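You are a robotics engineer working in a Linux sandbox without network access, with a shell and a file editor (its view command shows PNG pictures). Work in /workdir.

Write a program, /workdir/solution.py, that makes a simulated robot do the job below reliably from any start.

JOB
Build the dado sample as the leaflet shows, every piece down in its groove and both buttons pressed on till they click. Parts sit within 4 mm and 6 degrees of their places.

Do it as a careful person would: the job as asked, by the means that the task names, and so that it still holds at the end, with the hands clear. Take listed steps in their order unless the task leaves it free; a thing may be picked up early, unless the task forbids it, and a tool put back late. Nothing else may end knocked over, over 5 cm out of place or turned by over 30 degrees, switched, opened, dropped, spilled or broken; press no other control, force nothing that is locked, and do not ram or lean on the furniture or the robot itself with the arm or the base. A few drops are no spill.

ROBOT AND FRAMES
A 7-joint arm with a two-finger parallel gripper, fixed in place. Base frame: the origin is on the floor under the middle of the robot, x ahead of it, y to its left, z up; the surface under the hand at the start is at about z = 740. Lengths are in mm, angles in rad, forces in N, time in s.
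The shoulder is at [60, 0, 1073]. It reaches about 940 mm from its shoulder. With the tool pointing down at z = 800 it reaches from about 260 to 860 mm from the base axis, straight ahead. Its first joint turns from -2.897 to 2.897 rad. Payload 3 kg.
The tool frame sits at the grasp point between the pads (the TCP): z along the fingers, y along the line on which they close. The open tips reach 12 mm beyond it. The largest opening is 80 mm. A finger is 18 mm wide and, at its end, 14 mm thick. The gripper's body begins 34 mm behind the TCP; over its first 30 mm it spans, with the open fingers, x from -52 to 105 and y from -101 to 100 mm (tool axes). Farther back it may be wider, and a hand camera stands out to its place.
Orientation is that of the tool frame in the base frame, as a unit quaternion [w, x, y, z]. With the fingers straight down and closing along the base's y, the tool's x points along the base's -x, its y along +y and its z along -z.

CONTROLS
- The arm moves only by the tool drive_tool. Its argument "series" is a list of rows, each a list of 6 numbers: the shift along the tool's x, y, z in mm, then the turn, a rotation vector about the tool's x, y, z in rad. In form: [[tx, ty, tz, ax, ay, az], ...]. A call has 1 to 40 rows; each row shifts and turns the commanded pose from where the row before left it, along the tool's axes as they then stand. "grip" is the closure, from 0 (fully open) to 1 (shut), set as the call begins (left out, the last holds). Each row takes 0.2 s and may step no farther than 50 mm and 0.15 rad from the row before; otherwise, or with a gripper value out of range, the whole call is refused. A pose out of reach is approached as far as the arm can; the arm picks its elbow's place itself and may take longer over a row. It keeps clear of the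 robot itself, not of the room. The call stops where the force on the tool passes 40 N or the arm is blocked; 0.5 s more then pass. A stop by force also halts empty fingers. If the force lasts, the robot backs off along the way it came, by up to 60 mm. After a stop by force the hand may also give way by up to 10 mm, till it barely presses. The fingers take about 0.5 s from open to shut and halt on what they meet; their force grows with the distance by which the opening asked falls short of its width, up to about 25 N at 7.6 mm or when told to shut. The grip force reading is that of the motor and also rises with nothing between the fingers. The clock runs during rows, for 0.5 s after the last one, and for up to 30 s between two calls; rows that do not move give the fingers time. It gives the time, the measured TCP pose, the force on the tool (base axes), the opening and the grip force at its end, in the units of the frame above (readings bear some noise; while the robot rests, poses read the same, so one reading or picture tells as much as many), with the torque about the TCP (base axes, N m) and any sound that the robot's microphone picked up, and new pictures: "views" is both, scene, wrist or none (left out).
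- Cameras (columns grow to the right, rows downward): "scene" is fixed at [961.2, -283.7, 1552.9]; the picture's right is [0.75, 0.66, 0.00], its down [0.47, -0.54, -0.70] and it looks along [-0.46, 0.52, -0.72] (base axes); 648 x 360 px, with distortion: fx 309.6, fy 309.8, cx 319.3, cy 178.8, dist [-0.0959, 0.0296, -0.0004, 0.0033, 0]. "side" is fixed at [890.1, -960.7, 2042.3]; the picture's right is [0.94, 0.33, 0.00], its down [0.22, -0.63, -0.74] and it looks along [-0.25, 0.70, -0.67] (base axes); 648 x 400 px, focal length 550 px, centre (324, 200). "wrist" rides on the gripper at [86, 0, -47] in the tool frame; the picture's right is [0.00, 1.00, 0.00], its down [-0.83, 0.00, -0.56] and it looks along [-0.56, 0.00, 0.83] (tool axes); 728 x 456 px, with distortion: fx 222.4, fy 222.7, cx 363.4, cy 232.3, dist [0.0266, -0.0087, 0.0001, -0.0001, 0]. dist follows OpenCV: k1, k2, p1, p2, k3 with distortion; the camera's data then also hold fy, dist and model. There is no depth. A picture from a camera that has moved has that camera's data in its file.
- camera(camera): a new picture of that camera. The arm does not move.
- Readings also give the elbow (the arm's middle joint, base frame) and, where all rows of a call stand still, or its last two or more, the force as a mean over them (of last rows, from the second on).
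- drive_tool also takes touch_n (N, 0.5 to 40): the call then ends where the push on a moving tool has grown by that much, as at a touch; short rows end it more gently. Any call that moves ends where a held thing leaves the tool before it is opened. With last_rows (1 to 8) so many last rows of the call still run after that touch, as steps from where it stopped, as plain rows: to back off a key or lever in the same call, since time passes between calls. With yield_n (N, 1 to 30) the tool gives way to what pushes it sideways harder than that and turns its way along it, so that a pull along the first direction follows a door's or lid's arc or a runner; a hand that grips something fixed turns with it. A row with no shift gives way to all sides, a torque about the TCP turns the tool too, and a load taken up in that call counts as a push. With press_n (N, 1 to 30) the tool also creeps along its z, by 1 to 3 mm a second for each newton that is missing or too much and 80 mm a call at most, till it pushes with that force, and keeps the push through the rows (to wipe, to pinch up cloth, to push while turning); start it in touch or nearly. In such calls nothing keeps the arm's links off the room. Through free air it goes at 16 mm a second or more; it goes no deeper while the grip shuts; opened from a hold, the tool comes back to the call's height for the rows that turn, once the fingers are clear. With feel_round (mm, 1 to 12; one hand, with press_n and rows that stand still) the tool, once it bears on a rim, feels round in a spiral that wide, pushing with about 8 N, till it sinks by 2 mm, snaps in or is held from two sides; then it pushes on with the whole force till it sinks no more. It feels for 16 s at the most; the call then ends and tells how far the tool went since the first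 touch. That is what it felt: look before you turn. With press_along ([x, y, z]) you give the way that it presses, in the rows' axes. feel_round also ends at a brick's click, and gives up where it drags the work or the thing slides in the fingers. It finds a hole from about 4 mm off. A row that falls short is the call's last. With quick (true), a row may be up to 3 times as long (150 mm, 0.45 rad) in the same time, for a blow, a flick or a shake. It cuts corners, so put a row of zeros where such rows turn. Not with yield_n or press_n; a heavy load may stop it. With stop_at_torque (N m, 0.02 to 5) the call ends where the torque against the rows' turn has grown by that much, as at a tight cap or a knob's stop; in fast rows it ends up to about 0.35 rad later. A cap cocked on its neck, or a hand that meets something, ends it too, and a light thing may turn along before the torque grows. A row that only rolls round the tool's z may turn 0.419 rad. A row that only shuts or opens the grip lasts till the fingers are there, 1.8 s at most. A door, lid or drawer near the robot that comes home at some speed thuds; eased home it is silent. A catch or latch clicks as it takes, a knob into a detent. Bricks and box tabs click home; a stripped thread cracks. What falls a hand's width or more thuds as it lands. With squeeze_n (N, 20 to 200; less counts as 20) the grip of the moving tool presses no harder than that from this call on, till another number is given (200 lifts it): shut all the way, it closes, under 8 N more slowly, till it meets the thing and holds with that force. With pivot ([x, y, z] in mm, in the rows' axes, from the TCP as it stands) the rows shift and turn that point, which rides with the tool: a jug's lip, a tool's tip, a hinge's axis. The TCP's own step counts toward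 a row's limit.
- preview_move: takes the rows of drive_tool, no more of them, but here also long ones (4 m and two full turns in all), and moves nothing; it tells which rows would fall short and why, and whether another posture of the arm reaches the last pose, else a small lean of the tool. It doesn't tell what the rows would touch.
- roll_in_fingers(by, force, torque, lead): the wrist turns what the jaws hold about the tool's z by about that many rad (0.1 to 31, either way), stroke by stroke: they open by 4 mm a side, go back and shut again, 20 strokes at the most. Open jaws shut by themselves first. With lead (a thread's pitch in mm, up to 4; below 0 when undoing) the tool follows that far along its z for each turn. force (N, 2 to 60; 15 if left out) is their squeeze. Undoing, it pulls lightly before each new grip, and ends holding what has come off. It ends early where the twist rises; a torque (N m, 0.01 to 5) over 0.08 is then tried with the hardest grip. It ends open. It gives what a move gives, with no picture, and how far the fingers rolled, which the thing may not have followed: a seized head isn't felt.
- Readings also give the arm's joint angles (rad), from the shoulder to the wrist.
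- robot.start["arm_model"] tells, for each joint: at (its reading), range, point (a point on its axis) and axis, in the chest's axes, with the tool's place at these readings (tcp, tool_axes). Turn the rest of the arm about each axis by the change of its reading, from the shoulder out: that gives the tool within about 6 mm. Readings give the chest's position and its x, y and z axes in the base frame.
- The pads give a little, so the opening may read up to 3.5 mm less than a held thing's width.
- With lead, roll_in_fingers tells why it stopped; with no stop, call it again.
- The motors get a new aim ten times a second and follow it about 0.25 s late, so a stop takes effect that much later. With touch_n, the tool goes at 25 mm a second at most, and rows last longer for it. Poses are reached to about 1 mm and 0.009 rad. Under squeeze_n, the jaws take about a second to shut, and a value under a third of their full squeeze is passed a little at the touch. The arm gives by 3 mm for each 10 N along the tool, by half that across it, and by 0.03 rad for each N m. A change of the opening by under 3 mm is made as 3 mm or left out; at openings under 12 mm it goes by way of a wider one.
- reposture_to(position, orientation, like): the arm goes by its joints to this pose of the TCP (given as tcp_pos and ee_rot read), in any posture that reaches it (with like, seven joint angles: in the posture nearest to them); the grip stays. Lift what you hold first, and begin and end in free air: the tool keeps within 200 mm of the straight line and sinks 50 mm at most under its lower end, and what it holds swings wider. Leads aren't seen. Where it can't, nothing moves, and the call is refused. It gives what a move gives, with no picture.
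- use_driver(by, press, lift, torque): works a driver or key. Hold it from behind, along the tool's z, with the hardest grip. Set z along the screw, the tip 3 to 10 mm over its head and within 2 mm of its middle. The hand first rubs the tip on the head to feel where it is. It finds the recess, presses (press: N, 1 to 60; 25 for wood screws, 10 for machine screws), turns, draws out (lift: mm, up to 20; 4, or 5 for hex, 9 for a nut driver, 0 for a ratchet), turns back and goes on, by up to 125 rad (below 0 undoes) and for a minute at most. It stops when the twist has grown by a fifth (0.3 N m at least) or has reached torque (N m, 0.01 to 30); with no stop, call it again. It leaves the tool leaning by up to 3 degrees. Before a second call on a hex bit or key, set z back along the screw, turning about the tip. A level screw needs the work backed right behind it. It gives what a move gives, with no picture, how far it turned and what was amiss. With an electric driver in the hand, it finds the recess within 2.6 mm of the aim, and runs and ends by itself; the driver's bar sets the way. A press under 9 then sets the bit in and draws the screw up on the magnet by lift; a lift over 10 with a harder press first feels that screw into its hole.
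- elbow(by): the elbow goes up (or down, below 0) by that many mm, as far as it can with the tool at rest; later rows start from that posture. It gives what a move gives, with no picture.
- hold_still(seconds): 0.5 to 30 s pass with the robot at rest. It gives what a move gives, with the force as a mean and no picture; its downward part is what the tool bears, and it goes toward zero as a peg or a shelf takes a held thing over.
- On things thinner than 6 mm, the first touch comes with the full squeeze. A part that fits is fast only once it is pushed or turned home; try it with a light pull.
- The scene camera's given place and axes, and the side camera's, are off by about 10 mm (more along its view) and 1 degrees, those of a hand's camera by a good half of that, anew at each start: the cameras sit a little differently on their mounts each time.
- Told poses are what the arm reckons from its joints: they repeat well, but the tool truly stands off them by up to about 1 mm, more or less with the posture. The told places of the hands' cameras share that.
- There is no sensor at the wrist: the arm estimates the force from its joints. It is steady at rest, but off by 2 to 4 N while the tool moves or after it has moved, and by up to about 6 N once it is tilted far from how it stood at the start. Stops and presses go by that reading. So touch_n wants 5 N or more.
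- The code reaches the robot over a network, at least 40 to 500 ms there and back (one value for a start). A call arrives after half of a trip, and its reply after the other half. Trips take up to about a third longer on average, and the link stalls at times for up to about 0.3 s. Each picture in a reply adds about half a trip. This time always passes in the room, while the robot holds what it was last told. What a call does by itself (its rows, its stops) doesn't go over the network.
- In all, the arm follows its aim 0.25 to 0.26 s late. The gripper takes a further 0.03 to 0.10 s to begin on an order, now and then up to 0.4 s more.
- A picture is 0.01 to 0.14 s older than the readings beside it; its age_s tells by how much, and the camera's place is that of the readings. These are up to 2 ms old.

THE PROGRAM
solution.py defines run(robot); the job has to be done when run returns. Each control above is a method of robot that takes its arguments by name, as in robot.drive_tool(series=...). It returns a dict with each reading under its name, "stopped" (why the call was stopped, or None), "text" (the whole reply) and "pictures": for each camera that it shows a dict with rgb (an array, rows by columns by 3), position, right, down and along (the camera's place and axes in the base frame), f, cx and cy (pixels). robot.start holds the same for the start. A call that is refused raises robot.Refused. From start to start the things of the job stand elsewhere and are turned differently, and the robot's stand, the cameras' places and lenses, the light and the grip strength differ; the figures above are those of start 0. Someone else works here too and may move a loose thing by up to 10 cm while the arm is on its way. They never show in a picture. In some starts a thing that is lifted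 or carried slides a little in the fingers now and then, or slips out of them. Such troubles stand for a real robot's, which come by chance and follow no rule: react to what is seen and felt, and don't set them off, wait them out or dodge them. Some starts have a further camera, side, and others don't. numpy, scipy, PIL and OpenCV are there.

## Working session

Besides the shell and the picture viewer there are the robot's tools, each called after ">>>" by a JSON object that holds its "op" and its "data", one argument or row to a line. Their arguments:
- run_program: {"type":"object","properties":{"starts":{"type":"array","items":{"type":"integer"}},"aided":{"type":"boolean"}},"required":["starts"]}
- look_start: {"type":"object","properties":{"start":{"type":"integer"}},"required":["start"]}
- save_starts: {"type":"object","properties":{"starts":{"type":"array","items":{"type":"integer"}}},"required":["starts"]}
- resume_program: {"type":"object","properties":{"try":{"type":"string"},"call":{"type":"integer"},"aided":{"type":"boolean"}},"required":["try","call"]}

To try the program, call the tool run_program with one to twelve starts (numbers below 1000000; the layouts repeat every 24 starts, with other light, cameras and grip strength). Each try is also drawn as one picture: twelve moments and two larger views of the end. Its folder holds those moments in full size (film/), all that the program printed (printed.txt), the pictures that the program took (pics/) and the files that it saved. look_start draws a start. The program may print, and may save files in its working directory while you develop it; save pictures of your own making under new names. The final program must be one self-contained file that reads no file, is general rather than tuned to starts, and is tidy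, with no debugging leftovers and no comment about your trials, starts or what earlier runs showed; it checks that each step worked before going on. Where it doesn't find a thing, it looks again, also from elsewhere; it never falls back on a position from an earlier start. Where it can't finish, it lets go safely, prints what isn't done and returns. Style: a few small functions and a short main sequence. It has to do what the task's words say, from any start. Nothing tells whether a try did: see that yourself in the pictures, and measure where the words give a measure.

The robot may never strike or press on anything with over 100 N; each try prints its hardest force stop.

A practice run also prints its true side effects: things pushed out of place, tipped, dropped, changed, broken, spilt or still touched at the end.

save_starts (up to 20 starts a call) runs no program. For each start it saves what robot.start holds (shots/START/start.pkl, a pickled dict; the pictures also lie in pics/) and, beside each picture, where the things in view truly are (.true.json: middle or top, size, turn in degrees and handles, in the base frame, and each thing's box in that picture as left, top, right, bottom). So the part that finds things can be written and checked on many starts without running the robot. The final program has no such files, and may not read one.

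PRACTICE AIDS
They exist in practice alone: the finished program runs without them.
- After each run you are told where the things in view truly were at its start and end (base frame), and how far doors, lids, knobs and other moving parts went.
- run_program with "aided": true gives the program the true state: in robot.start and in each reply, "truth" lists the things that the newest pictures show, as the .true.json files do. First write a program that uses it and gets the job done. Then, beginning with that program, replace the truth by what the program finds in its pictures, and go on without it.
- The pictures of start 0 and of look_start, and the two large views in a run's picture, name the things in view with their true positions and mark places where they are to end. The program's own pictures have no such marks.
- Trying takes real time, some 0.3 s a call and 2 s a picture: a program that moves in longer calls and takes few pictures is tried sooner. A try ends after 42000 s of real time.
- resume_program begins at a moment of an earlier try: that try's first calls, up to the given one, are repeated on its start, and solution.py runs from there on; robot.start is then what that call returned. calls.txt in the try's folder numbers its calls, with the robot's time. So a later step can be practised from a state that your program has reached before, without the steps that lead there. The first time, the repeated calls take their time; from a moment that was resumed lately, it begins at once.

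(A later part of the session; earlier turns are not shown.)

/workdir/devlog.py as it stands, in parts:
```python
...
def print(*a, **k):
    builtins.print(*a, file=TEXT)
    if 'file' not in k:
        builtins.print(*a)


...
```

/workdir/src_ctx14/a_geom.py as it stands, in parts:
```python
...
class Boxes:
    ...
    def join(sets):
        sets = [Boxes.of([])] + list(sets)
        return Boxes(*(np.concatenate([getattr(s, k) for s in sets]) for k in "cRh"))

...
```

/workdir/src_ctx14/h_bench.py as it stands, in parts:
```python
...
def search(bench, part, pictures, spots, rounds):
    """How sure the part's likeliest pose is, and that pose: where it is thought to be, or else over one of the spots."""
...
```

```bash
cd /workdir && sed -n 108,124p runs/038_start28/log.txt | cut -c1-200; sed -n 146,156p runs/038_start28/log.txt | cut -c1-200; echo; sed -n 168,184p runs/038_start28/log.txt | cut -c1-200; sed -n 217,226p runs/038_start28/log.txt | cut -c1-200
```

```text
1167  840 #71 locate butto 2.8 @(-485,-197,-3) tilt 0 yaw 149 moved 1.6
1170  845 #72 base  0.35 [0.1 0.2 -0.0|-0 0 -1]
1173  849 #73 base  0.40 [0.2 0.1 -0.0|-0 0 -0]
1185  865 #76 locate plint 2.6 @(211,-156,31) tilt 0 yaw 60 moved 0.3
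1186  865    plan plint lean -35/-35 gap 7.8/2.1 at [ 0. -9. 54.] w31 @(156,-27,51) tilt 0 yaw -0
1193  878 #77 hover plint 0.46 0.48 [-0.0 0.1 0.1|0 -0 2]
1195  883    down plint [0.6 -0.2 -0.5|-4 -3 5] None 51.0
1198  884    grip plint [0.2 -0.4 -0.2|-7 3 6] 30.4 30.3
1210  895 #78 held plint 0.41 [-0.4 -0.0 -0.5|0 -0 -0] 0.54/0.39/0.41 0.46/0.22/0.37 0.41/0.31/0.29 13.0 [3.5 -0.0 -2.1|0 -91 -0] base 0.37 [-0.3 0.0 -0.0|-0 0 1] [-0.5 0.2 0.4|1 -1 -2]
1223  909    peck plint 138 [0. 0.] [-0.3 -0.2 140.8|2 1 -5] -> [-0.4 -1.3 14.4|2 1 -5] 14.4 False
1225  910 #79 held plint 0.33 [0.9 -0.1 -0.4|0 -98 -0] 0.34/0.19/0.22 0.44/0.26/0.30 0.48/0.30/0.33 2.6 [0.9 -0.1 -0.4|0 -98 -0] base 0.28 [-0.2 0.4 0.0|-0 -0 1] [-0.9 0.2 -0.1|2 -1 -1]
1259  927    peck plint 10 [0. 0.] [-0.3 0.5 12.4|1 3 3] -> [-0.5 0.4 10.0|1 3 3] 10.1 True
1263  928 #80 held plint 0.30 [0.0 -0.0 0.0|0 0 -0] 0.45/0.29/0.30 0.43/0.20/0.31 0.45/0.39/0.31 3.5 [-0.8 0.2 0.1|-1 113 0] base 0.24 [-0.2 0.3 0.0|-0 -0 -0] [-0.8 0.3 -0.3|4 0 -1]
1277  934    peck plint 10 [-0.7  0.1] [0.4 1.9 19.4|16 -1 -4] -> [0.5 2.8 19.5|14 -1 -2] 19.6 True
1286  938    peck plint 10 [0.7 0.5] [1.0 1.2 19.6|9 1 -2] -> [1.7 1.5 19.6|12 -1 -0] 19.7 True
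1299  945    peck plint 10 [-0.2 -1. ] [1.2 0.1 18.0|15 -4 1] -> [0.9 -0.1 10.0|14 -2 2] 10.1 True
1302  946 #81 held plint 0.31 [0.0 0.0 -0.0|-0 0 -0] 0.46/0.29/0.31 0.44/0.19/0.31 0.46/0.29/0.31 3.4 [0.2 0.0 -0.1|0 2 -0] base 0.27 [-0.3 0.5 0.0|0 0 0] [-0.8 0.5 0.3|2 -0 -1]
1468 1061 #89 hover plint 0.49 0.45 [0.1 0.0 0.2|-0 0 0]
1470 1066    down plint [-0.0 0.6 0.2|0 1 -2] None 51.0
1472 1067    grip plint [-0.0 0.6 0.1|0 1 -2] 30.4 29.9
1480 1074 #90 held plint 0.36 [-0.5 -0.2 -0.3|1 -0 -0] 0.49/0.36/0.36 0.40/0.18/0.31 0.43/0.31/0.28 13.2 [3.5 -0.1 -2.0|0 -95 -0] base 0.32 [-0.3 -0.1 -0.0|-0 0 -0] [-0.2 0.3 0.1|3 -1 -2]
1497 1094    peck plint 138 [0. 0.] [-0.1 -0.2 140.9|6 1 -2] -> [-0.1 -0.1 14.5|6 1 -2] 14.5 False
1499 1094 #91 held plint 0.25 [-0.1 -0.0 -0.0|0 -0 -0] 0.36/0.22/0.25 0.41/0.22/0.29 0.46/0.25/0.34 2.9 [2.1 -0.2 2.4|1 -64 -0] base 0.25 [-0.1 0.4 0.0|0 0 -0] [-0.9 0.2 0.1|4 -2 -2]
1509 1105    peck plint 10 [0. 0.] [-0.1 0.2 12.4|5 2 -2] -> [0.0 -0.4 0.1|5 2 -2] 0.2 True
1512 1107 #92 after plint None 0.49 [-0.1 0.6 -0.0|-1 1 -1] 0.49 0.14 0.15 0.30 base 0.27 [-0.0 1.0 -0.0|-0 0 -0]
1513 1107    plan beadb lean 0/0 gap 12.0/3.0 at [  4.   0. 118.] w12 @(-126,1,79) tilt 0 yaw -0
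1519 1118 #93 hover beadb 0.57 0.57 [0.4 1.0 -0.0|1 -1 6]
1523 1127    down beadb [-0.3 -0.0 0.8|0 0 2] None 32.2

1622 1238 #106 held beadb 0.32 [-0.3 -0.1 -0.2|0 -3 0] 0.45/0.28/0.32 0.43/0.02/0.31 0.45/0.25/0.32 12.0 [-0.5 -0.1 -0.2|-0 -2 0] base 0.33 [-0.0 0.0 0.0|-0 -0 -0] [-0.3 -0.3 0.7|2 0 -3]
1627 1243    floor beadb [-0.0 -0.1 0.4|-3 3 -3] True
1636 1245    plan beadb lean 0/0 gap 12.0/3.0 at [  4.   0. 118.] w12 @(-126,0,79) tilt 0 yaw 0
1643 1257 #107 hover beadb 0.51 0.51 [2.6 0.0 -0.5|3 -3 -44]
1646 1264    down beadb [-0.0 -0.4 -0.1|2 -2 3] None 32.0
1648 1265    grip beadb [-0.0 -0.4 -0.3|3 8 3] 11.4 30.2
1655 1271 #108 held beadb 0.56 [0.2 0.0 1.1|-2 -2 -0] 0.62/0.38/0.56 0.63/0.31/0.57 0.57/0.10/0.49 1.7 [-0.6 0.0 -10.1|-2 -18 0] base 0.25 [-0.1 0.0 0.0|-0 0 -1] [0.1 0.0 -0.0|-1 -1 -1]
1663 1279    peck beadb 140 [0. 0.] [-0.4 -0.1 142.4|3 -4 -4] -> [-0.0 -0.0 139.0|3 -4 -4] 139.0 True
1665 1280 #109 held beadb 0.56 [-0.0 -0.1 0.0|2 -0 -0] 0.64/0.29/0.56 0.62/0.05/0.55 0.58/0.19/0.50 4.0 [3.8 -0.1 -1.2|1 -107 -0] base 0.25 [0.1 0.1 0.0|-0 0 0] [-0.1 0.2 -0.0|-0 1 -1]
1675 1290    peck beadb 140 [-0.7  0.1] [-0.9 0.1 142.8|1 -4 -5] -> [-0.2 0.2 138.8|1 -6 -3] 138.9 True
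1677 1290 #110 held beadb 0.48 [-0.0 -0.0 0.0|2 -0 -0] 0.56/0.32/0.48 0.53/0.08/0.47 0.50/0.20/0.43 5.9 [4.5 -0.0 -1.4|0 -129 -0] base 0.24 [0.0 0.2 0.0|-0 0 0] [-0.1 0.4 -0.0|-0 0 -2]
1686 1300    peck beadb 140 [0.7 0.5] [0.8 0.5 142.9|-1 -4 -3] -> [1.4 0.0 138.9|-0 -6 -3] 139.1 True
1688 1301 #111 held beadb 0.49 [-0.1 -0.0 -0.0|3 -0 -0] 0.57/0.29/0.49 0.53/0.09/0.48 0.53/0.18/0.45 5.9 [4.4 -0.0 -1.3|1 -129 -0] base 0.24 [0.0 0.0 0.0|-0 0 -1] [-0.0 0.2 -0.1|-0 1 -2]
1704 1318    peck beadb 140 [-0.2 -1. ] [-0.2 -1.2 142.2|4 2 -4] -> [0.5 -1.3 138.5|3 -1 -3] 138.5 True
1707 1320 #112 held beadb 0.50 [-0.1 0.0 -0.0|2 0 -0] 0.57/0.32/0.50 0.54/0.06/0.48 0.55/0.20/0.48 5.9 [-1.7 0.0 1.0|2 14 -0] base 0.27 [0.1 0.0 0.0|-0 0 0] [0.0 0.0 -0.2|-1 1 0]
1717 1332    peck beadb 140 [-0.6  0.9] [-0.5 0.9 142.8|2 2 -5] -> [-0.1 0.9 138.4|1 -1 -4] 138.4 True
1721 1332 #113 held beadb 0.54 [-0.1 0.0 0.0|2 -0 -0] 0.61/0.37/0.54 0.60/0.11/0.53 0.62/0.39/0.54 1.5 [-1.2 0.0 0.8|2 -3 -0] base 0.23 [-0.1 -0.1 0.0|-0 0 -1] [0.1 0.1 -0.1|-1 1 1]
1950 1522    grip beadb [0.1 0.6 0.2|-3 -3 -1] 11.4 29.9
1959 1529 #132 held beadb 0.42 [-0.5 -0.1 0.1|3 0 -0] 0.49/0.29/0.42 0.46/0.10/0.41 0.50/0.25/0.41 1.8 [-0.6 -0.0 -4.3|-1 -169 -0] base 0.26 [-0.2 -0.0 0.0|-0 0 -1] [0.1 0.0 -0.0|-0 -1 -0]
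1983 1552    peck beadb 140 [0. 0.] [-0.2 0.0 142.8|-3 0 3] -> [0.4 0.4 16.6|-3 0 3] 16.7 False
1984 1552 #133 held beadb 0.00 [-0.0 -0.0 -0.0|-0 -0 -0] hidden base 0.32 [0.2 0.4 0.0|-0 0 1] [-0.5 0.3 -0.3|0 2 -2]
1991 1558    peck beadb 12 [0. 0.] [0.1 0.1 14.2|-2 -1 1] -> [-0.0 0.5 -0.1|-0 -0 1] -0.1 False
1994 1560 #134 after beadb None 0.00 [0.0 -0.0 -0.0|0 0 -0] 0.00 -0.02 -0.02 -0.03 base 0.35 [0.2 0.8 0.0|-0 0 2]
1998 1567 #135 after beadb 0 0.46 [-0.4 -0.0 0.0|-1 1 -0] 0.46 0.12 0.11 0.32 base 0.37 [0.5 1.0 0.0|-0 0 1]
1999 1567    plan beadb lean 0/0 gap 11.0/7.0 at [ -2.   0. 111.] w12 @(-90,1,79) tilt 0 yaw 0
2002 1573 #136 hover beadb 0.36 0.36 [0.0 0.3 0.0|1 -1 -3]
2004 1578    down beadb [0.7 0.0 -0.3|0 -2 2] None 32.5
```

```bash
cd /workdir && grep -n -B8 -A10 " shove" runs/038_start33/log.txt | cut -c1-200; sed -n 860,872p runs/038_start33/calls.log | cut -c1-230; grep -n "^6[0-9][0-9] 95[0-9]\.\| 95[1-6]\.[0-9] " runs/038_start42/calls.log | cut -c1-230
```

```text
217-1710 1432    plan top r lean 0/0 gap 5.5/6.0 at [55.  0. 24.] w24 @(-0,-0,144) tilt 0 yaw 180
218-1715 1439 #115 hover top r 0.55 0.03 [-0.0 0.0 -0.0|0 0 0]
219-1733 1456 #118 locate top r 1.6 @(-72,-200,14) tilt 0 yaw -180 moved 73.9
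220-1757 1480 #121 locate top r 2.1 @(-79,-200,14) tilt 0 yaw -180 moved 7.1
221-1758 1480    plan top r lean 0/0 gap -5.9/6.0 at [55.  0. 24.] w24 @(-0,-0,144) tilt 0 yaw 180 BLOCKED by chai
222-1784 1508 #124 locate chair 2.0 @(-0,-243,9) tilt 0 yaw 0 moved 0.1
223-1785 1508    plan chair []
224-1785 1508    plan top r []
225:1804 1534    shove  0 [ 21.9 -21.9   0. ] [23.5 0.1 1.1|2 1 -0] stopped in row 14: the force on the tool passed its limit at 40 N (the readings are from after the stop); the commanded pose is now 
226-1825 1561 #127 locate top r 2.6 @(-79,-186,14) tilt 0 yaw -180 moved 10.1
227-1825 1561    plan top r lean 0/0 gap 4.1/6.0 at [55.  0. 24.] w24 @(-0,-0,144) tilt 0 yaw 180
228-1829 1568 #128 hover top r 0.65 0.54 [0.0 -0.0 -0.0|0 -0 0]
229-1831 1574    down top r [-0.2 -0.6 0.4|3 1 5] None 32.3
230-1833 1575    grip top r [-0.2 -0.6 0.3|3 1 -5] 23.8 27.3
231-1846 1588 #129 held top r 0.48 [0.1 -0.1 0.2|-0 -5 -2] 0.53/0.62/0.48 0.49/0.55/0.43 0.54/0.67/0.49 0.2 [-0.0 -0.0 0.2|-0 -6 -2] base 0.01 [0.0 -0.0 -0.0|0 0 0] [-0.0 -0.2 -0.1|1 -2 1]
232-1863 1608 #130 held top r 0.48 [-0.0 0.0 0.0|0 1 -0] 0.55/0.60/0.48 0.44/0.38/0.36 0.56/0.60/0.48 0.6 [-0.0 0.0 0.1|0 2 -0] base 0.06 [0.0 0.0 0.0|-0 0 -0] [0.0 0.2 -0.1|1 -3 2]
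233-1863 1608    peck top r 28 [0. 0.] [-0.5 0.3 30.1|-1 -1 3] -> [-0.3 0.5 18.6|-1 -3 4] 19.0 False
234-1866 1610 #131 held top r 0.48 [-0.0 0.0 0.1|0 1 -0] 0.55/0.60/0.48 0.41/0.31/0.34 0.57/0.64/0.49 0.6 [-0.1 0.0 0.1|-0 1 -0] base 0.03 [0.0 0.0 -0.0|-0 -0 -0] [-0.1 0.3 -0.2|1 -3 1]
235-1876 1617 #132 held top r 0.46 [-0.0 0.0 0.1|0 -1 0] 0.55/0.57/0.46 0.42/0.32/0.33 0.59/0.65/0.49 0.5 [-0.0 0.0 0.1|-0 -2 0] base 0.05 [-0.0 0.0 0.0|-0 0 -0] [-0.1 0.1 -0.3|1 -2 -0]
986 1518.1 drive 1 [-0.  0.  0.] {'grip': 0.0} q -1.19 -0.04 -0.07 2.45 -0.23 0.78 -1.22 at [190.1, -450.0, 953.5] F [-0.7, -2.7, 0.0] w 79.9 
987 1519.1 drive 2 [-0. -0.  0.] {} q -1.19 -0.04 -0.07 2.45 -0.23 0.78 -1.22 at [190.1, -450.0, 953.5] F [-0.8, -2.7, 0.0] w 79.9 
988 1520.9 repos 1 [0 0 0] {} q -1.13 0.05 -0.05 2.47 -0.17 0.65 -1.93 at [231.1, -438.3, 909.6] F [-0.3, -2.6, -1.7] w 79.9 
989 1522.8 repos 1 [0 0 0] {} q -1.13 0.14 0.02 2.50 -0.10 0.52 -2.65 at [266.1, -420.1, 868.5] F [1.7, -2.4, -0.4] w 79.9 
990 1524.6 repos 1 [0 0 0] {} q -1.14 0.24 0.10 2.52 -0.05 0.38 -3.36 at [296.4, -396.1, 828.5] F [1.1, -1.5, -0.5] w 79.9 
991 1525.6 drive 2 [ 0.6  0.3 -0. ] {} q -1.13 0.24 0.09 2.52 -0.07 0.38 -3.33 at [297.0, -397.0, 828.6] F [1.0, -0.9, -0.9] w 79.9 
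993 1528.0 drive 3 [-0.9 -0.1 32.9] {'touch_n': 10} q -1.13 0.33 0.08 2.51 -0.08 0.30 -3.34 at [296.1, -396.9, 796.1] F [0.7, -3.0, -0.7] w 79.9 
994 1531.2 drive 13 [-0.3 -0.5 12.4] {'touch_n': 6} q -1.12 0.37 0.07 2.50 -0.09 0.27 -3.33 at [295.6, -396.9, 782.6] F [2.1, -3.1, -0.7] w 79.9 
995 1534.5 drive 16 [31.  0. -0.] {'touch_n': 12} q -1.11 0.41 0.08 2.42 -0.09 0.31 -3.32 at [312.9, -413.0, 782.6] F [0.5, -0.7, -1.2] w 79.9 stopped in row 14: the force on the tool passed its limit at 40 N (the
996 1535.3 drive 1 [-4. -0. -0.] {} q -1.12 0.40 0.08 2.44 -0.09 0.30 -3.32 at [309.9, -410.4, 782.4] F [0.2, -1.3, -1.7] w 79.9 
997 1536.5 drive 3 [  0.   -0.1 -50. ] {} q -1.14 0.26 0.11 2.46 -0.06 0.42 -3.34 at [309.7, -410.4, 832.6] F [-1.4, -2.2, -2.8] w 79.9 
998 1537.3 drive 1 [0. 0. 0.] {'grip': 0.0} q -1.14 0.26 0.11 2.46 -0.06 0.42 -3.34 at [309.8, -410.4, 832.4] F [-1.4, -2.3, -2.7] w 79.9 
999 1538.4 drive 2 [-0.  0.  0.] {} q -1.14 0.26 0.11 2.46 -0.06 0.42 -3.34 at [309.8, -410.4, 832.4] F [-1.5, -2.3, -2.7] w 79.9 
569:650 950.6 drive 4 [ 0.1 -0.3 60.6] {} q 1.18 0.28 -0.01 2.15 0.01 0.70 -1.20 at [284.8, 520.4, 907.8] F [-0.6, 1.2, 1.7] w 32.1 
570:652 951.6 drive 1 [0. 0. 0.] {'grip': 0.6} q 1.18 0.28 -0.01 2.15 0.01 0.70 -1.20 at [284.9, 520.5, 908.1] F [-0.6, 1.2, 1.8] w 32.1 
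571:653 953.0 drive 3 [-0.7 -0.1 12.3] {'touch_n': 10} q 1.17 0.31 -0.01 2.15 0.01 0.68 -1.20 at [285.0, 521.2, 895.4] F [0.8, 1.7, 2.3] w 32.1 
572:654 954.8 drive 10 [-0.3  0.5 32.6] {'touch_n': 6} q 1.17 0.33 -0.01 2.16 0.00 0.65 -1.20 at [284.7, 521.3, 882.2] F [-1.7, -0.4, 2.9] w 32.1 stopped in row 6: the force on the tool changed by as much as was aske
573:655 955.5 drive 1 [ 0.  0. -0.] {'grip': 0.59875} q 1.17 0.33 -0.01 2.16 0.00 0.65 -1.20 at [284.7, 521.3, 882.2] F [-1.7, -0.4, 3.0] w 32.1 
574:656 956.9 drive 4 [ -0.   -0.1 -60. ] {} q 1.16 0.22 0.01 2.14 -0.00 0.78 -1.19 at [284.9, 521.2, 941.9] F [-2.0, 0.4, 0.2] w 32.1 
575:657 958.0 drive 2 [-0. -0. -0.] {} q 1.16 0.22 0.01 2.14 -0.00 0.78 -1.19 at [284.8, 521.2, 941.7] F [-2.0, 0.3, 0.2] w 32.1 
576:658 959.5 repos 1 [0 0 0] {} q 0.92 0.28 0.01 1.82 -0.01 1.12 -0.63 at [426.0, 490.1, 1017.9] F [-1.4, -0.2, 0.5] w 32.1 
```

```bash
cd /workdir && cat src/h_bench.py
```

```text
# ---------------------------------------------------------------- what is on the table

LIKELY, SURE = 1.5, 2.2


def lattice(span, pitch):
    """A level grid of points over (x0, x1, y0, y1)."""
    x, y = np.meshgrid(np.arange(span[0], span[1], pitch), np.arange(span[2], span[3], pitch))
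    return np.stack([x, y, 0.0 * x], -1)


class Part:
    """A part and its pose, the pictures that show it there, how often it was found there, and tool poses that missed it."""

    def __init__(self, kind, pose=None):
        self.kind, self.pose, self.seated, self.pictures, self.checked, self.misses = kind, pose, False, [], 0, []

    @property
    def body(self):
        return self.kind.shape, self.pose

    @property
    def middle(self):
        return apply(self.pose, self.kind.shape.middle)

    @property
    def boxes(self):
        return self.kind.shape.bulk.at(self.pose).grown(6 * (self.kind is LEAFLET))


class Bench:
    """The kit, the leaflet and the parts, as far as they have been found."""

    def __init__(self, kit, pictures):
        self.kit, self.base, self.parts = kit, kit, []
        board = apply(kit, lattice(BOARD_SPAN, 20).reshape(-1, 3))
        colours = np.concatenate([sample(p.smooth, px[seen]) for p in pictures for px, seen in [p.project(board)]])
        self.board_colour = np.median(colours[colours.sum(1) > np.median(colours.sum(1))], 0)

    def loose(self, *but):
        return [p for p in self.parts if p.pose is not None and p.kind is not LEAFLET and not p.seated and p not in but]

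    def solids(self, *but):
        """Colours and boxes of all that is known."""
        fixed = [("blue", Boxes.of([TABLE_SPAN])), ("board", BOARD.solid), ("wood", FITTINGS.bulk.take(FITTINGS.bulk.c[:, 2] > 0))]
        return [(colour, boxes.at(self.kit)) for colour, boxes in fixed] + [("wood", BASE.solid.at(self.base))] + [
            (p.kind.colour, p.boxes) for p in self.parts if p not in but and p.pose is not None]

    def boxes(self, *but):
        return Boxes.join(boxes for _, boxes in self.solids(*but))

    def register(self, picture, near_base, held):
        """The correction to a picture's place that the kit's edges in it call for.

        The base lies loose: near it, its own edges count most, and it is followed in pictures with nothing held before it.
        """
        seated = [part for part in self.parts if part.seated]
        hiders = Boxes.join([self.boxes(), held.boxes.grown(3) if held else NOTHING])
        view = picture, [(FITTINGS, self.kit)], [(BASE, self.base), *(part.body for part in seated)], hiders
        slack = (1 if held else 2) if near_base else 1e-3
        near = register(*view, 1e-3, (4, 3, 2, 1.5))
        wide = max((register(*view, slack, (*first, 4, 3, 2, 1.5, 1.5)) for first in ((8, 6), (12, 12, 8, 8, 6, 6, 4))), key=lambda fit: fit[0])
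        merit, common, own = wide if wide[0] > max(0.15, near[0] - 0.02) else near
        self.merit, self.own = merit, inv(self.base) @ own @ self.base  # DEV
        if held:
            return inv(common @ own)
        self.base = own @ self.base
        for part in seated:
            part.pose = own @ part.pose
        return inv(common)

    def spots(self, kind):
        """Points over which such a thing may be: the leaflet stands behind the board, and no part under it."""
        spots = lattice((*TABLE_SPAN[:2], 130, 400) if kind is LEAFLET else (*TABLE_SPAN[:3], 280), 6)
        spots = apply(self.kit, spots.reshape(-1, 3))
        for part in self.parts:
            if part.kind is LEAFLET and kind is not LEAFLET and part.pose is not None:
                x, y, _ = apply(inv(part.pose @ frame(rot=LEAFLET.faces[0].T)), spots).T
                spots = spots[(np.abs(x) > 270) | (y < 0)]
        return spots


def ground(boxes, points):
    """The height of what lies under each point."""
    start, way = boxes.local(points * (1, 1, 0) + 2000 * Z), 1e-9 - boxes.R[:, 2]
    enter, leave = (-start / way - boxes.h / np.abs(way)).max(2), (-start / way + boxes.h / np.abs(way)).min(2)
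    return np.where(enter < leave, 2000 - enter, TABLE_Z).max(1)


def ramp(value, zero, one):
    return np.clip((value - zero) / (one - zero), 0, 1)


def colour_classes(picture, board_colour):
    """How much each pixel looks like each colour, judged against the board's so that the light drops out."""
    r, g, b = np.moveaxis(np.log((picture.smooth + 8) / (board_colour + 8)).astype(np.float32), 2, 0)
    cool, light = b - r, (r + g + b) / 3
    green = (g - r - cool / 3) * ramp(picture.smooth[..., 0], 252, 240)  # says nothing where the red is clipped
    blue = ramp(cool - np.maximum(light, 0), 0.38, 0.48) * ramp(green, 0.2, 0.14)
    pale = ramp(np.abs(green), 0.09, 0.05) * (1 - blue) * ramp(light, -1.4, -1.0)
    return {"blue": blue, "paper": pale, "cream": pale, "white": pale * ramp(cool, 0.1, 0.25) * ramp(light, -0.6, -0.3),
            "green": np.maximum(ramp(green, 0.04, 0.1) * ramp(light, 0.1, -0.2) * (1 - blue),
                                ramp(green, -0.03, 0.04) * ramp(light, -0.8, -1.1)),
            "red": ramp(green, -0.05, -0.1) * ramp(light, -0.2, -0.5)}


def edge_field(picture, mask):
    """Edge strength with the doubled angle of the edge's normal within a mask, spread over a few pixels."""
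    dx, dy = (cv2.Sobel(picture.smooth, cv2.CV_32F, *order) / 8 for order in ((1, 0), (0, 1)))
    field = np.dstack([(dx * dx - dy * dy).sum(2), (2 * dx * dy).sum(2)])
    faint = (0.05 * picture.smooth.mean(2) + 3) ** 2
    return cv2.GaussianBlur(field * (mask / (np.linalg.norm(field, axis=2) + faint))[..., None], (0, 0), 1.5)


def straight_edges(picture, mask):
    """The eye and the rays through both ends of each straight edge that lies mostly within the mask."""
    lines = cv2.createLineSegmentDetector().detect(cv2.cvtColor(picture.rgb, cv2.COLOR_RGB2GRAY))[0]
    ends = np.zeros((1, 2, 2)) if lines is None else lines.reshape(-1, 2, 2).astype(float)
    along = np.einsum("kj,nji->nki", np.linspace((0.9, 0.1), (0.1, 0.9), 7), ends)
    rows = np.concatenate([np.tile(picture.pose[:3, 3], (len(ends), 1, 1)), picture.rays(ends)], 1)
    return rows[sample(mask.astype(np.float32), along).mean(1) > 0.6]


class Clues:
    """What some pictures say for and against a part standing somewhere, beside all that is known."""

    def __init__(self, bench, part, pictures, *ignored):
        self.kind, self.shape, self.pictures, self.views, self.lines = part.kind, part.kind.shape, pictures, [], []
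        solids, colour = bench.solids(part, *ignored), part.kind.colour
        for picture in pictures:
            depth, number = picture.render(Boxes.join([boxes for _, boxes in solids] + [picture.blockers]))
            names = np.array([name for name, boxes in solids for _ in boxes.c] + ["?"] * (len(picture.blockers.c) + 1))
            classes, printed = colour_classes(picture, bench.board_colour), (names == "paper")[number // 3]
            alike = np.isin(names, ("?", colour, "wood") + ("board",) * (colour == "cream"))[number // 3]
            merit = np.where(alike, 0.2 + 0.5 * classes["white"] * (colour == "cream"), 1)
            plain = (ndimage.maximum_filter(number, 4) == ndimage.minimum_filter(number, 4)) & ~printed
            merit = (classes[colour] * (1 + merit) - 1).astype(np.float32)
            self.views.append((picture, depth * ~printed, merit, edge_field(picture, plain)))
            self.lines.append(straight_edges(picture, plain & (number >= 0) & ndimage.maximum_filter(classes[colour] > 0.5, 5)))
        self.rng = np.random.default_rng(len(pictures))
        inside = self.rng.uniform(self.shape.low, self.shape.high, (2000, 3))
        self.inside = inside[self.shape.bulk.depth(inside) < -0.5][:32]
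        odds = self.shape.crease * (np.abs(self.shape.ways) @ self.shape.size) ** -0.4
        self.rim = self.rng.choice(len(odds), 90, p=odds / odds.sum())
        self.cage = Shape([np.outer(self.shape.size / 2 + 3, (-1, 1))], pitch=self.shape.size.sum() / 12)

    @staticmethod
    def _in_sight(picture, depth, points):
        px, seen = picture.project(points)
        column, row = np.moveaxis(px.astype(int) * seen[..., None], -1, 0)
        to_eye = picture.pose[:3, 3].astype(points.dtype) - points
        return px, seen & (np.einsum("...i,...i", to_eye, to_eye) < (depth[row, column] + 3) ** 2), to_eye

    def colour(self, points):
        """From -1 (the wrong colour in all pictures, or in none of them) to 1 for each point."""
        total, count = 0, 0
        for picture, depth, merit, _ in self.views:
            px, seen, _ = self._in_sight(picture, depth, points)
            total, count = total + seen * sample(merit, px), count + seen
        return np.where(count > 0, total / (0.8 * count + 0.2 * len(self.views)), -1)

    def edges(self, R, middles, rim):
        """How well these edge points lie on edges that nothing known accounts for."""
        shape, total, count = self.shape, 0, 0
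        offsets, ways, *faces = ((v[rim] @ R.transpose(0, 2, 1)).astype(np.float32) for v in (
            shape.points - shape.middle, shape.ways, shape.face_a, shape.face_b))
        points = offsets + middles[:, None].astype(np.float32)
        for picture, depth, _, field in self.views:
            px, seen, to_eye = self._in_sight(picture, depth, points)
            seen &= np.maximum(*(np.einsum("...i,...i", face, to_eye) for face in faces)) > 0
            (u, v), (c, s) = (np.moveaxis(a, 2, 0) for a in (picture.project(points + ways)[0] - px, sample(field, px)))
            total += (seen * (c * (v * v - u * u) - 2 * s * u * v) / (u * u + v * v + 1e-6)).mean(1)
            count += seen.mean(1)
        return total / (0.8 * count + 0.12 * len(self.views))

    def spill(self, R, middles):
        """How much of the part's colour is left over just outside its outline."""
        cage, spills = self.cage, []
        offsets, *faces = (v @ R.transpose(0, 2, 1) for v in (cage.points, cage.face_a, cage.face_b))
        for picture, depth, merit, _ in self.views:
            px, seen, to_eye = self._in_sight(picture, depth + 20, (offsets + middles[:, None]).astype(np.float32))
            seen &= np.multiply(*(np.einsum("...i,...i", face, to_eye) for face in faces)) < 0
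            spills.append((seen * ramp(sample(merit, px), 0.25, 1)).sum(1) / (seen.sum(1) + 1))
        return np.mean(spills, 0)

    def score(self, R, middles, share=1.0):
        """How well the part would fit with these turns and middles, judged by a share of its points."""
        inside = (self.inside[:int(32 * share)] - self.shape.middle) @ R.transpose(0, 2, 1) + middles[:, None]
        score = self.colour(inside.astype(np.float32)).mean(1) + 3 * self.edges(R, middles, self.rim[:int(90 * share)])
        return score - 2 * self.spill(R, middles) if share == 1 and self.kind is not LEAFLET else score


def yawed(angles, R):
    return Rotation.from_rotvec(np.outer(angles, Z)).as_matrix() @ R


def guesses_by_colour(bench, part, clues, spots, count):
    """Random resting poses (turns and middles) over those spots where the part's colour is seen."""
    faces, under = np.array(part.kind.faces), ground(bench.boxes(part), spots)
    middles = np.concatenate([np.c_[spots[:, :2], under + height] for height in np.abs(faces[:, 2]) @ part.kind.shape.size / 2])
    odds = np.exp(5 * clues.colour(middles))
    drawn = clues.rng.choice(len(middles), count, p=odds / odds.sum())
    return yawed(clues.rng.uniform(0, 2 * np.pi, count), faces[drawn // len(spots)]), middles[drawn]


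def some_lines(clues, count):
    """Random straight edges, long ones more often: the eye, the rays through the ends, and a ray somewhere between them."""
    lines = np.concatenate(clues.lines)
    odds = np.linalg.norm(lines[:, 1] - lines[:, 2], axis=1) ** 1.5
    drawn = clues.rng.choice(len(lines), count, p=odds / odds.sum()) if len(lines) else []
    eye, first, last = lines[drawn].transpose(1, 0, 2)
    return eye, first, last, first + (last - first) * clues.rng.uniform(0, 1, (len(eye), 1))


def guesses_by_lines(bench, part, clues, count):
    """Random poses flat on the board or the table that put one of the part's edges on a straight edge in a picture."""
    shape, rng, (eye, first, last, ray) = part.kind.shape, clues.rng, some_lines(clues, count)
    R, k = rng.choice(part.kind.faces, len(eye)), rng.choice(np.flatnonzero(shape.crease), len(eye))
    way, normal = np.einsum("nij,nj->ni", R, shape.ways[k]), np.cross(first, last)
    yaw = np.arctan2(normal[:, 0], -normal[:, 1]) - np.arctan2(way[:, 1], way[:, 0]) + np.pi * rng.integers(2, size=len(eye))
    R = yawed(np.where(np.abs(way[:, 2]) < 0.9, yaw, rng.uniform(0, 2 * np.pi, len(eye))), R)
    offset = np.einsum("nij,nj->ni", R, shape.points[k] - shape.middle)
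    z = bench.kit[2, 3] - BOARD_THICK * rng.integers(2, size=len(eye)) + np.abs(R[:, 2]) @ shape.size / 2
    return R, eye + ray * ((z + offset[:, 2] - eye[:, 2]) / ray[:, 2])[:, None] - offset


def guesses_in_space(part, clues, count):
    """Random poses, tilted any way, that put one of the part's edges on a straight edge that two pictures show."""
    shape, (eye, *ends, ray), (other_eye, first, last, _) = part.kind.shape, some_lines(clues, count), some_lines(clues, count)
    normal = unit(np.cross(first, last))
    point = eye + ray * ((normal * (other_eye - eye)).sum(1) / ((normal * ray).sum(1) + 1e-9))[:, None]
    way = np.cross(unit(np.cross(*ends)), normal)
    met = (np.cross(first, point - other_eye) * np.cross(point - other_eye, last)).sum(1) > 0
    met &= (np.abs(point[:, 2] - TABLE_Z - 80) < 85) & (np.linalg.norm(way, axis=1) > 0.1) & (part.kind is not LEAFLET)
    k = clues.rng.choice(np.flatnonzero(shape.crease), met.sum())
    own, seen = (np.stack([a, b, np.cross(a, b)], 2) for a in (shape.ways[k], unit(way[met]))
                 for b in [unit(np.cross(a, clues.rng.normal(size=a.shape)))])
    R = seen @ own.transpose(0, 2, 1)
    return R, point[met] - np.einsum("nij,nj->ni", R, shape.points[k] - shape.middle)


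def candidates(bench, part, clues, spots):
    """The likeliest poses of a part that rests over one of the spots, bred from random ones."""
    shape, rng, loose = part.kind.shape, clues.rng, part.kind is not LEAFLET  # the leaflet stands on the table, facing the front
    R, middles = map(np.concatenate, zip(guesses_by_colour(bench, part, clues, spots, 12000),
                                         guesses_by_lines(bench, part, clues, 24000), guesses_in_space(part, clues, 400000)))
    likely = cKDTree(spots[:, :2]).query(middles[:, :2], distance_upper_bound=10)[0] < 10
    likely &= (R[:, :, 0] @ bench.kit[:3, 0] > 0.8) | loose
    R, middles = R[likely][:50000], middles[likely][:50000]
    best = np.argsort(-clues.score(R, middles, 0.2))[:4000]
    R, middles = R[best], middles[best]
    score, size = clues.score(R, middles), shape.size / 2

    def traits():
        return np.c_[middles, 70 * (R[:, :, 2] if part.kind.round else R.reshape(-1, 9))]
    for keep, step in ((300, 4), (200, 3), (150, 3), (100, 2), (80, 2), (60, 1.5), (40, 1), (30, 0.7)):
        parents = np.repeat(fittest(traits(), score, keep, 4), 8)
        turn = rng.normal(0, step / np.sqrt((size ** 2).sum() - size ** 2), (len(parents), 3))
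        shift = R[parents] @ rng.normal(0, step * (0.5 + size / 50), (len(parents), 3))[..., None]
        young = R[parents] @ Rotation.from_rotvec(turn).as_matrix(), middles[parents] + shift[..., 0] * (1, 1, 0.6 * loose)
        R, middles = np.concatenate([R, young[0]]), np.concatenate([middles, young[1]])
        score = np.r_[score, clues.score(*young)]
    chosen = dict.fromkeys(fittest(traits(), score, 4, 1) + fittest(middles, score, 3, 1))
    return [frame(middles[k], R[k]) @ frame(-shape.middle) for k in chosen]


def fittest(middles, score, count, crowd=8):
    """The best, but no more than a crowd of them close together."""
    chosen = []
    for k in np.argsort(-score):
        if (np.abs(middles[chosen] - middles[k]).max(1) < 25).sum() < crowd:
            chosen.append(k)
        if len(chosen) == count:
            break
    return chosen


def levelled(kind, pose, boxes):
    """The nearest pose in which such a part rests flat on the boxes, or down in a rack."""
    shape, up = kind.shape, max((face[2] for face in kind.faces + kind.ends), key=lambda up: up @ pose[2, :3])
    lean, middle = np.cross(pose[:3, :3] @ up, Z), apply(pose, shape.middle)
    lean *= np.arcsin(min(1, np.linalg.norm(lean))) / (np.linalg.norm(lean) + 1e-9)
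    flat = frame(middle, lean) @ frame(rot=pose[:3, :3]) @ frame(-shape.middle)
    floor = ground(boxes, middle[None])[0]
    return shifted(flat, Z * min((floor, min(floor, TABLE_Z + BOARD_THICK)) - apply(flat, shape.corners)[:, 2].min(), key=abs))


def shown(shape, pose, pictures, hiders):
    """How well the shape's edges show in the pictures: about 0.2 by chance and 0.6 where it is."""
    weights = support([(shape, pose)], pictures, hiders)
    return weights.sum() / (len(weights) + 30)


def fitted(bench, part, pose, pictures, reaches):
    """How well the part shows once laid on the pictures' edges, and its pose then: flat, if that does about as well."""
    shape, hiders = part.kind.shape, bench.boxes(part)

    def laid(pose, spread):
        pose = align([(shape, pose)], pictures, hiders, frame(apply(pose, shape.middle)), spread, reaches) @ pose
        return shown(shape, pose, pictures, hiders), pose
    merit, free = laid(pose, (5, 5, 5, 0.1, 0.1, 0.1))
    uneven = np.ptp(ground(hiders, apply(free, shape.corners))) > 1
    flats = [(levelled(part.kind, T, hiders), T) for T in (pose, free)]
    fits = [laid(flat, (5, 5, 0.2, 2e-4, 2e-4, 0.1)) for flat, T in flats if part.kind.same(flat, T, 7, min(60, 515 / shape.size.min()))]
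    trust = 0.5 if len(pictures) == 1 else 0.9 if uneven else 0.75
    return max([(trust * merit, free), *fits], key=lambda fit: fit[0])


def ways_round(bench, part, pose, pictures):
    """The best of the fits of the part turned each way in which it fills about the same room; upright, if in doubt."""
    fits = [fitted(bench, part, pose @ flip, pictures, (5, 3, 2, 1.5)) for flip in part.kind.flips]
    return max(fits, key=lambda fit: fit[0] * (1.1 if fit[1][2, 2] > 0.9 else 1))


def judged(bench, part, pose, clues):
    """How sure it is that the part is near this pose (about 1 for a chance likeness, 3 for the part), and its best pose."""
    shape = part.kind.shape
    slides = np.outer(np.linspace(-0.4, 0.4, 81), shape.size * (shape.size == shape.size.max()))
    pose = fitted(bench, part, pose, clues.pictures, (8, 6, 4, 3, 2))[1]
    scores = clues.score(np.tile(pose[:3, :3], (len(slides), 1, 1)), apply(pose, shape.middle + slides))
    merit, pose = ways_round(bench, part, pose @ frame(slides[scores.argmax()]), clues.pictures)
    others = bench.boxes(part)
    gap = others.depth(apply(pose, shape.corners)).min() if part.kind.round else shape.bulk.at(pose).gap(others)
    return clues.score(pose[None, :3, :3], apply(pose, shape.middle[None]))[0] + 2 * merit + 0.2 * min(0, 2 + gap), pose


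def search(bench, part, pictures, spots, rounds):
    """How sure the part's likeliest pose is, and that pose: where it is thought to be, or else over one of the spots."""
    clues = Clues(bench, part, pictures)
    found = [] if part.pose is None else [judged(bench, part, part.pose, clues)]
    for _ in range(rounds):
        if any(sure > SURE for sure, _ in found) or not len(spots):
            break
        for pose in candidates(bench, part, clues, spots):
            found.append(judged(bench, part, pose, clues))
            spots = spots[np.abs(spots - apply(pose, part.kind.shape.middle))[:, :2].max(1) > 25]
    return max(found, key=lambda one: one[0])


Fit = namedtuple("Fit", "score level merit pose")  # level: how well those edges show that tell the part's height


def in_hand(bench, part, picture, slack):
    """How well a held part shows, and its pose: about part.pose, unless it shows clearly better as slid between the pads."""
    shape, tool, hiders = part.kind.shape, picture.tool, bench.boxes(part)
    clues = Clues(bench, part, [picture], *(p for p in bench.parts if p.kind is LEAFLET))

    def laid(pose, slack, first=(8, 6, 4)):
        spread = (slack, 0.2, slack, 0.002, 0.007 * slack + 0.015 * part.kind.long, 0.002)
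        pose = align([(shape, pose)], [picture], hiders, tool, spread, (*first, 4, 3, 3, 2, 1.5)) @ pose
        _, weights, _, push = Edges(picture, [(shape, pose)], hiders).measure(np.eye(4), 2.5)
        merit, level = weights.sum() / (len(weights) + 30), weights @ np.abs(push[:, 2]) / (np.abs(push[:, 2]).sum() + 10)
        return Fit(merit + 0.1 * clues.score(pose[None, :3, :3], apply(pose, shape.middle[None]))[0], level, merit, pose)
    in_sight, in_all = (len(Edges(picture, [part.body], boxes).points) for boxes in (hiders, NOTHING))
    if in_sight < 0.6 * in_all:
        bench.note = 'hidden'  # DEV
        return 0, part.pose
    size = clues.rng.choice((0.2, 1, 1), (9000, 1))
    pitch = Rotation.from_rotvec(clues.rng.normal(0, 0.13 * size) * tool[:3, 1]).as_matrix()
    shift = (clues.rng.normal(0, 5, (9000, 3)) * (1, 0, 1) * clues.rng.permutation(size)) @ tool[:3, :3].T
    R, middles = pitch @ part.pose[:3, :3], pitch @ (part.middle - tool[:3, 3]) + tool[:3, 3] + shift
    likeliest = np.argsort(-clues.score(R, middles, 0.5))[:400]
    likeliest = likeliest[fittest(middles[likeliest] * 10, clues.score(R[likeliest], middles[likeliest]), 8, 2)]
    best = laid(part.pose, slack)
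    sunk = max((laid(shifted(part.pose, -by * Z), 0.8, ()) for by in range(2, 22, 2)), key=lambda fit: fit.level + fit.score)
    slid = max((laid(frame(middles[k], R[k]) @ frame(-shape.middle), 2.5) for k in likeliest), key=lambda fit: fit.level + fit.score)
    bench.note = ' '.join('%.2f/%.2f/%.2f' % fit[:3] for fit in (best, sunk, slid)) + ' %.1f ' % (part.pose - sunk.pose)[2, 3] + delta(np.eye(4), inv(tool) @ slid.pose @ inv(part.pose) @ tool)  # DEV
    if sunk.level > best.level + 0.12 and sunk.score > best.score:
        best = sunk
    if slid.score > best.score + 0.12 and slid.level > best.level and slid.merit > 0.32:
        best = slid
    return best.merit, best.pose
```

```bash
cd /workdir && export OMP_NUM_THREADS=1 && cat sh.py && S=3 C=3 W=60 python sh.py 038_start28:78 038_start28:79 038_start28:79:none 038_start28:83 038_start28:91 038_start28:91:none; cat t67.py
```

```text
from rec import *
# sh.py run:idx[:what] ...   optional env S (scale), W (half window round the part)
ims=[]
for a in sys.argv[1:]:
    run,i,*w=a.split(':');r=records(run)[int(i)];p,b,part=unpack(r);W=int(os.environ.get('W',0))
    box=around(p,part.middle,W) if W else None
    if w and w[0]=='all': im=show(r,box,float(os.environ.get('S',1)),'all')
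    else: im=overlay(p,None if w else [part.body],box,float(os.environ.get('S',1)),b.boxes(part).grown(-.3))
    cv2.putText(im,a,(4,14),0,.5,(0,255,255));ims.append(im)
mont(ims,cols=int(os.environ.get('C',2)))
# in_hand regression
from rec import *
import collections
rng=np.random.default_rng(1);st=collections.defaultdict(lambda:np.zeros(3,int))
for run in sys.argv[1:]:
    R=records(run)
    for k,r in enumerate(R):
        if r['tag']!='held' or R[k-1]['tag']=='held': continue
        p,b,part=unpack(r);T=part.pose.copy();key=part.kind.name[:4]
        def off(pose): return np.linalg.norm(apply(pose,part.kind.shape.corners)-apply(T,part.kind.shape.corners),axis=1).max()
        m,pose=in_hand(b,part,p,.8)
        if m==0: continue
        st[key][0]+=1
        if off(pose)>1.5 and m>.22: print('  ',run[4:],k,key,'%.2f moved %.1f'%(m,off(pose)),b.note);st[key][1]+=1;T=pose
        part.pose=shifted(p.tool@frame((rng.normal(0,.5),0,0),rng.normal(0,.01)*Y)@inv(p.tool)@T,rng.uniform(3,14)*Z)
        m,pose=in_hand(b,part,p,.8)
        st[key][2]+=off(pose)>2
print({k:v.tolist() for k,v in st.items()})
```

View /workdir/v/z.png

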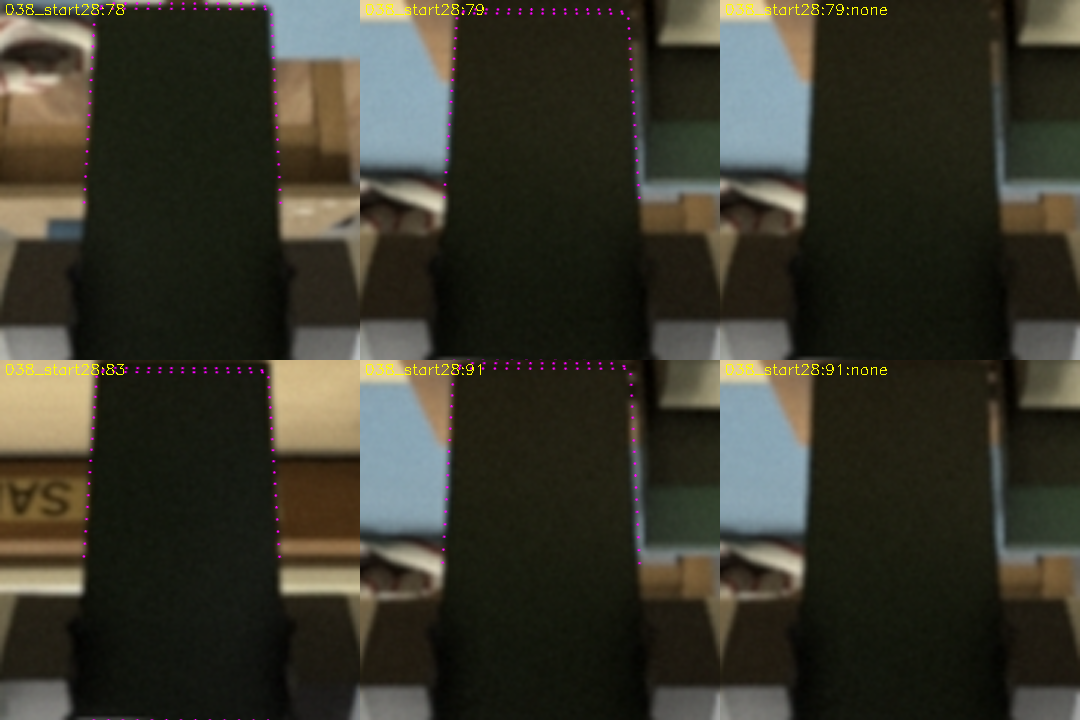

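```bash
cd /workdir && cat > t79.py <<'E'
# adopted jumps in in_hand
import re,glob,sys
for f in sorted(sum((glob.glob(f'runs/{r}*/log.txt') for r in sys.argv[1:]),[])):
    L=open(f).read().split('\n')
    for i,l in enumerate(L):
        m=re.search(r'#(\d+) held (\S+ ?\S?) (-?[\d.]+) \[(\S+) (\S+) (\S+)\|(\S+) (\S+) (\S+)\] (\S+) (\S+) (\S+) ',l)
        if not m: continue
        d=[float(x) for x in m.groups()[3:9]]
        if abs(d[4])>35 or max(abs(d[0]),abs(d[2]))>2.5:
            nxt=[x for x in L[i+1:i+8] if ' peck ' in x or 'floor' in x or 'Trying' in x][:2]
            prev=L[i-1].split()[2:4]
            print(f[5:16],m[1],m[2],d[0],d[2],d[4],*m.groups()[9:],'<',prev[0] if prev[0][0]!='#' else prev[1],'>',' ; '.join((re.sub(r'\[.*\]','',x)[13:] if 'Trying' not in x else 'TRY') for x in nxt))
E
python t79.py 032 038
```

```text
032_start15 134 top r -1.1 0.8 65.0 0.31/0.42/0.29 0.13/0.14/0.14 0.49/0.58/0.47 < grip > peck top r 28  20.4 False ; peck top r 14  0.4 True
032_start17 60 plint 4.8 -2.6 -76.0 0.32/0.22/0.20 0.35/0.16/0.25 0.48/0.33/0.36 < peck > peck plint 10  9.8 True ; peck plint 10  18.9 True
032_start17 141 butto -5.8 8.1 0.0 -0.05/0.00/0.00 0.03/0.13/0.08 0.21/0.20/0.13 < grip > floor butto  True
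032_start26 107 beadb 0.0 4.2 2.0 0.64/0.06/0.53 0.74/0.42/0.60 0.74/0.47/0.60 < grip > peck beadb 122  16.6 False ; peck beadb 12  -0.3 True
032_start29 90 beadb -5.8 8.5 1.0 0.19/0.00/0.12 0.27/0.30/0.16 0.26/0.30/0.14 < grip > floor beadb  True ; TRY
032_start32 56 plint 2.0 3.5 -0.0 0.39/0.08/0.26 0.53/0.30/0.42 0.50/0.35/0.36 < peck > peck plint 10  -1.7 False
032_start34 30 shoe  -0.8 1.2 52.0 0.38/0.33/0.29 0.41/0.31/0.32 0.54/0.45/0.42 < grip > peck shoe  5  -0.8 True
032_start34 68 plint 2.7 2.8 -0.0 0.48/0.19/0.35 0.68/0.55/0.54 0.67/0.57/0.50 < peck > peck plint 10  6.1 True
032_start34 76 plint 0.2 6.1 -22.0 0.25/0.17/0.14 0.58/0.40/0.37 0.72/0.66/0.50 < grip > floor plint  True
032_start34 135 top r -0.1 0.1 49.0 0.51/0.52/0.44 0.30/0.22/0.26 0.55/0.57/0.48 < held > peck top r 28  22.6 False ; peck top r 14  0.3 True
038_start25 22 shoe  -0.4 -0.0 36.0 0.44/0.33/0.37 0.38/0.25/0.33 0.42/0.38/0.34 < grip > peck shoe  5  0.7 True
038_start28 38 post 11.6 6.3 -20.0 0.45/0.22/0.25 0.50/0.30/0.31 0.60/0.39/0.39 < the > floor post  True
038_start28 79 plint 0.9 -0.4 -98.0 0.34/0.19/0.22 0.44/0.26/0.30 0.48/0.30/0.33 < peck > peck plint 10  10.1 True ; peck plint 10  19.6 True
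038_start33 39 plint 1.0 3.1 -44.0 0.27/0.28/0.18 0.46/0.46/0.33 0.60/0.50/0.47 < grip > peck plint 138  13.7 False ; peck plint 10  0.4 True
038_start43 43 plint 2.9 -1.4 -7.0 0.53/0.51/0.38 0.45/0.31/0.32 0.66/0.64/0.52 < peck > peck plint 10  10.2 True ; peck plint 10  10.0 True
038_start43 62 plint 0.8 -0.8 55.0 0.46/0.35/0.33 0.49/0.31/0.39 0.59/0.53/0.45 < peck > peck plint 10  9.7 True ; peck plint 10  9.8 True
038_start45 107 top r -0.3 0.8 71.0 0.35/0.41/0.28 0.15/0.16/0.15 0.51/0.56/0.44 < grip > peck top r 28  20.6 False ; peck top r 14  0.2 True
```

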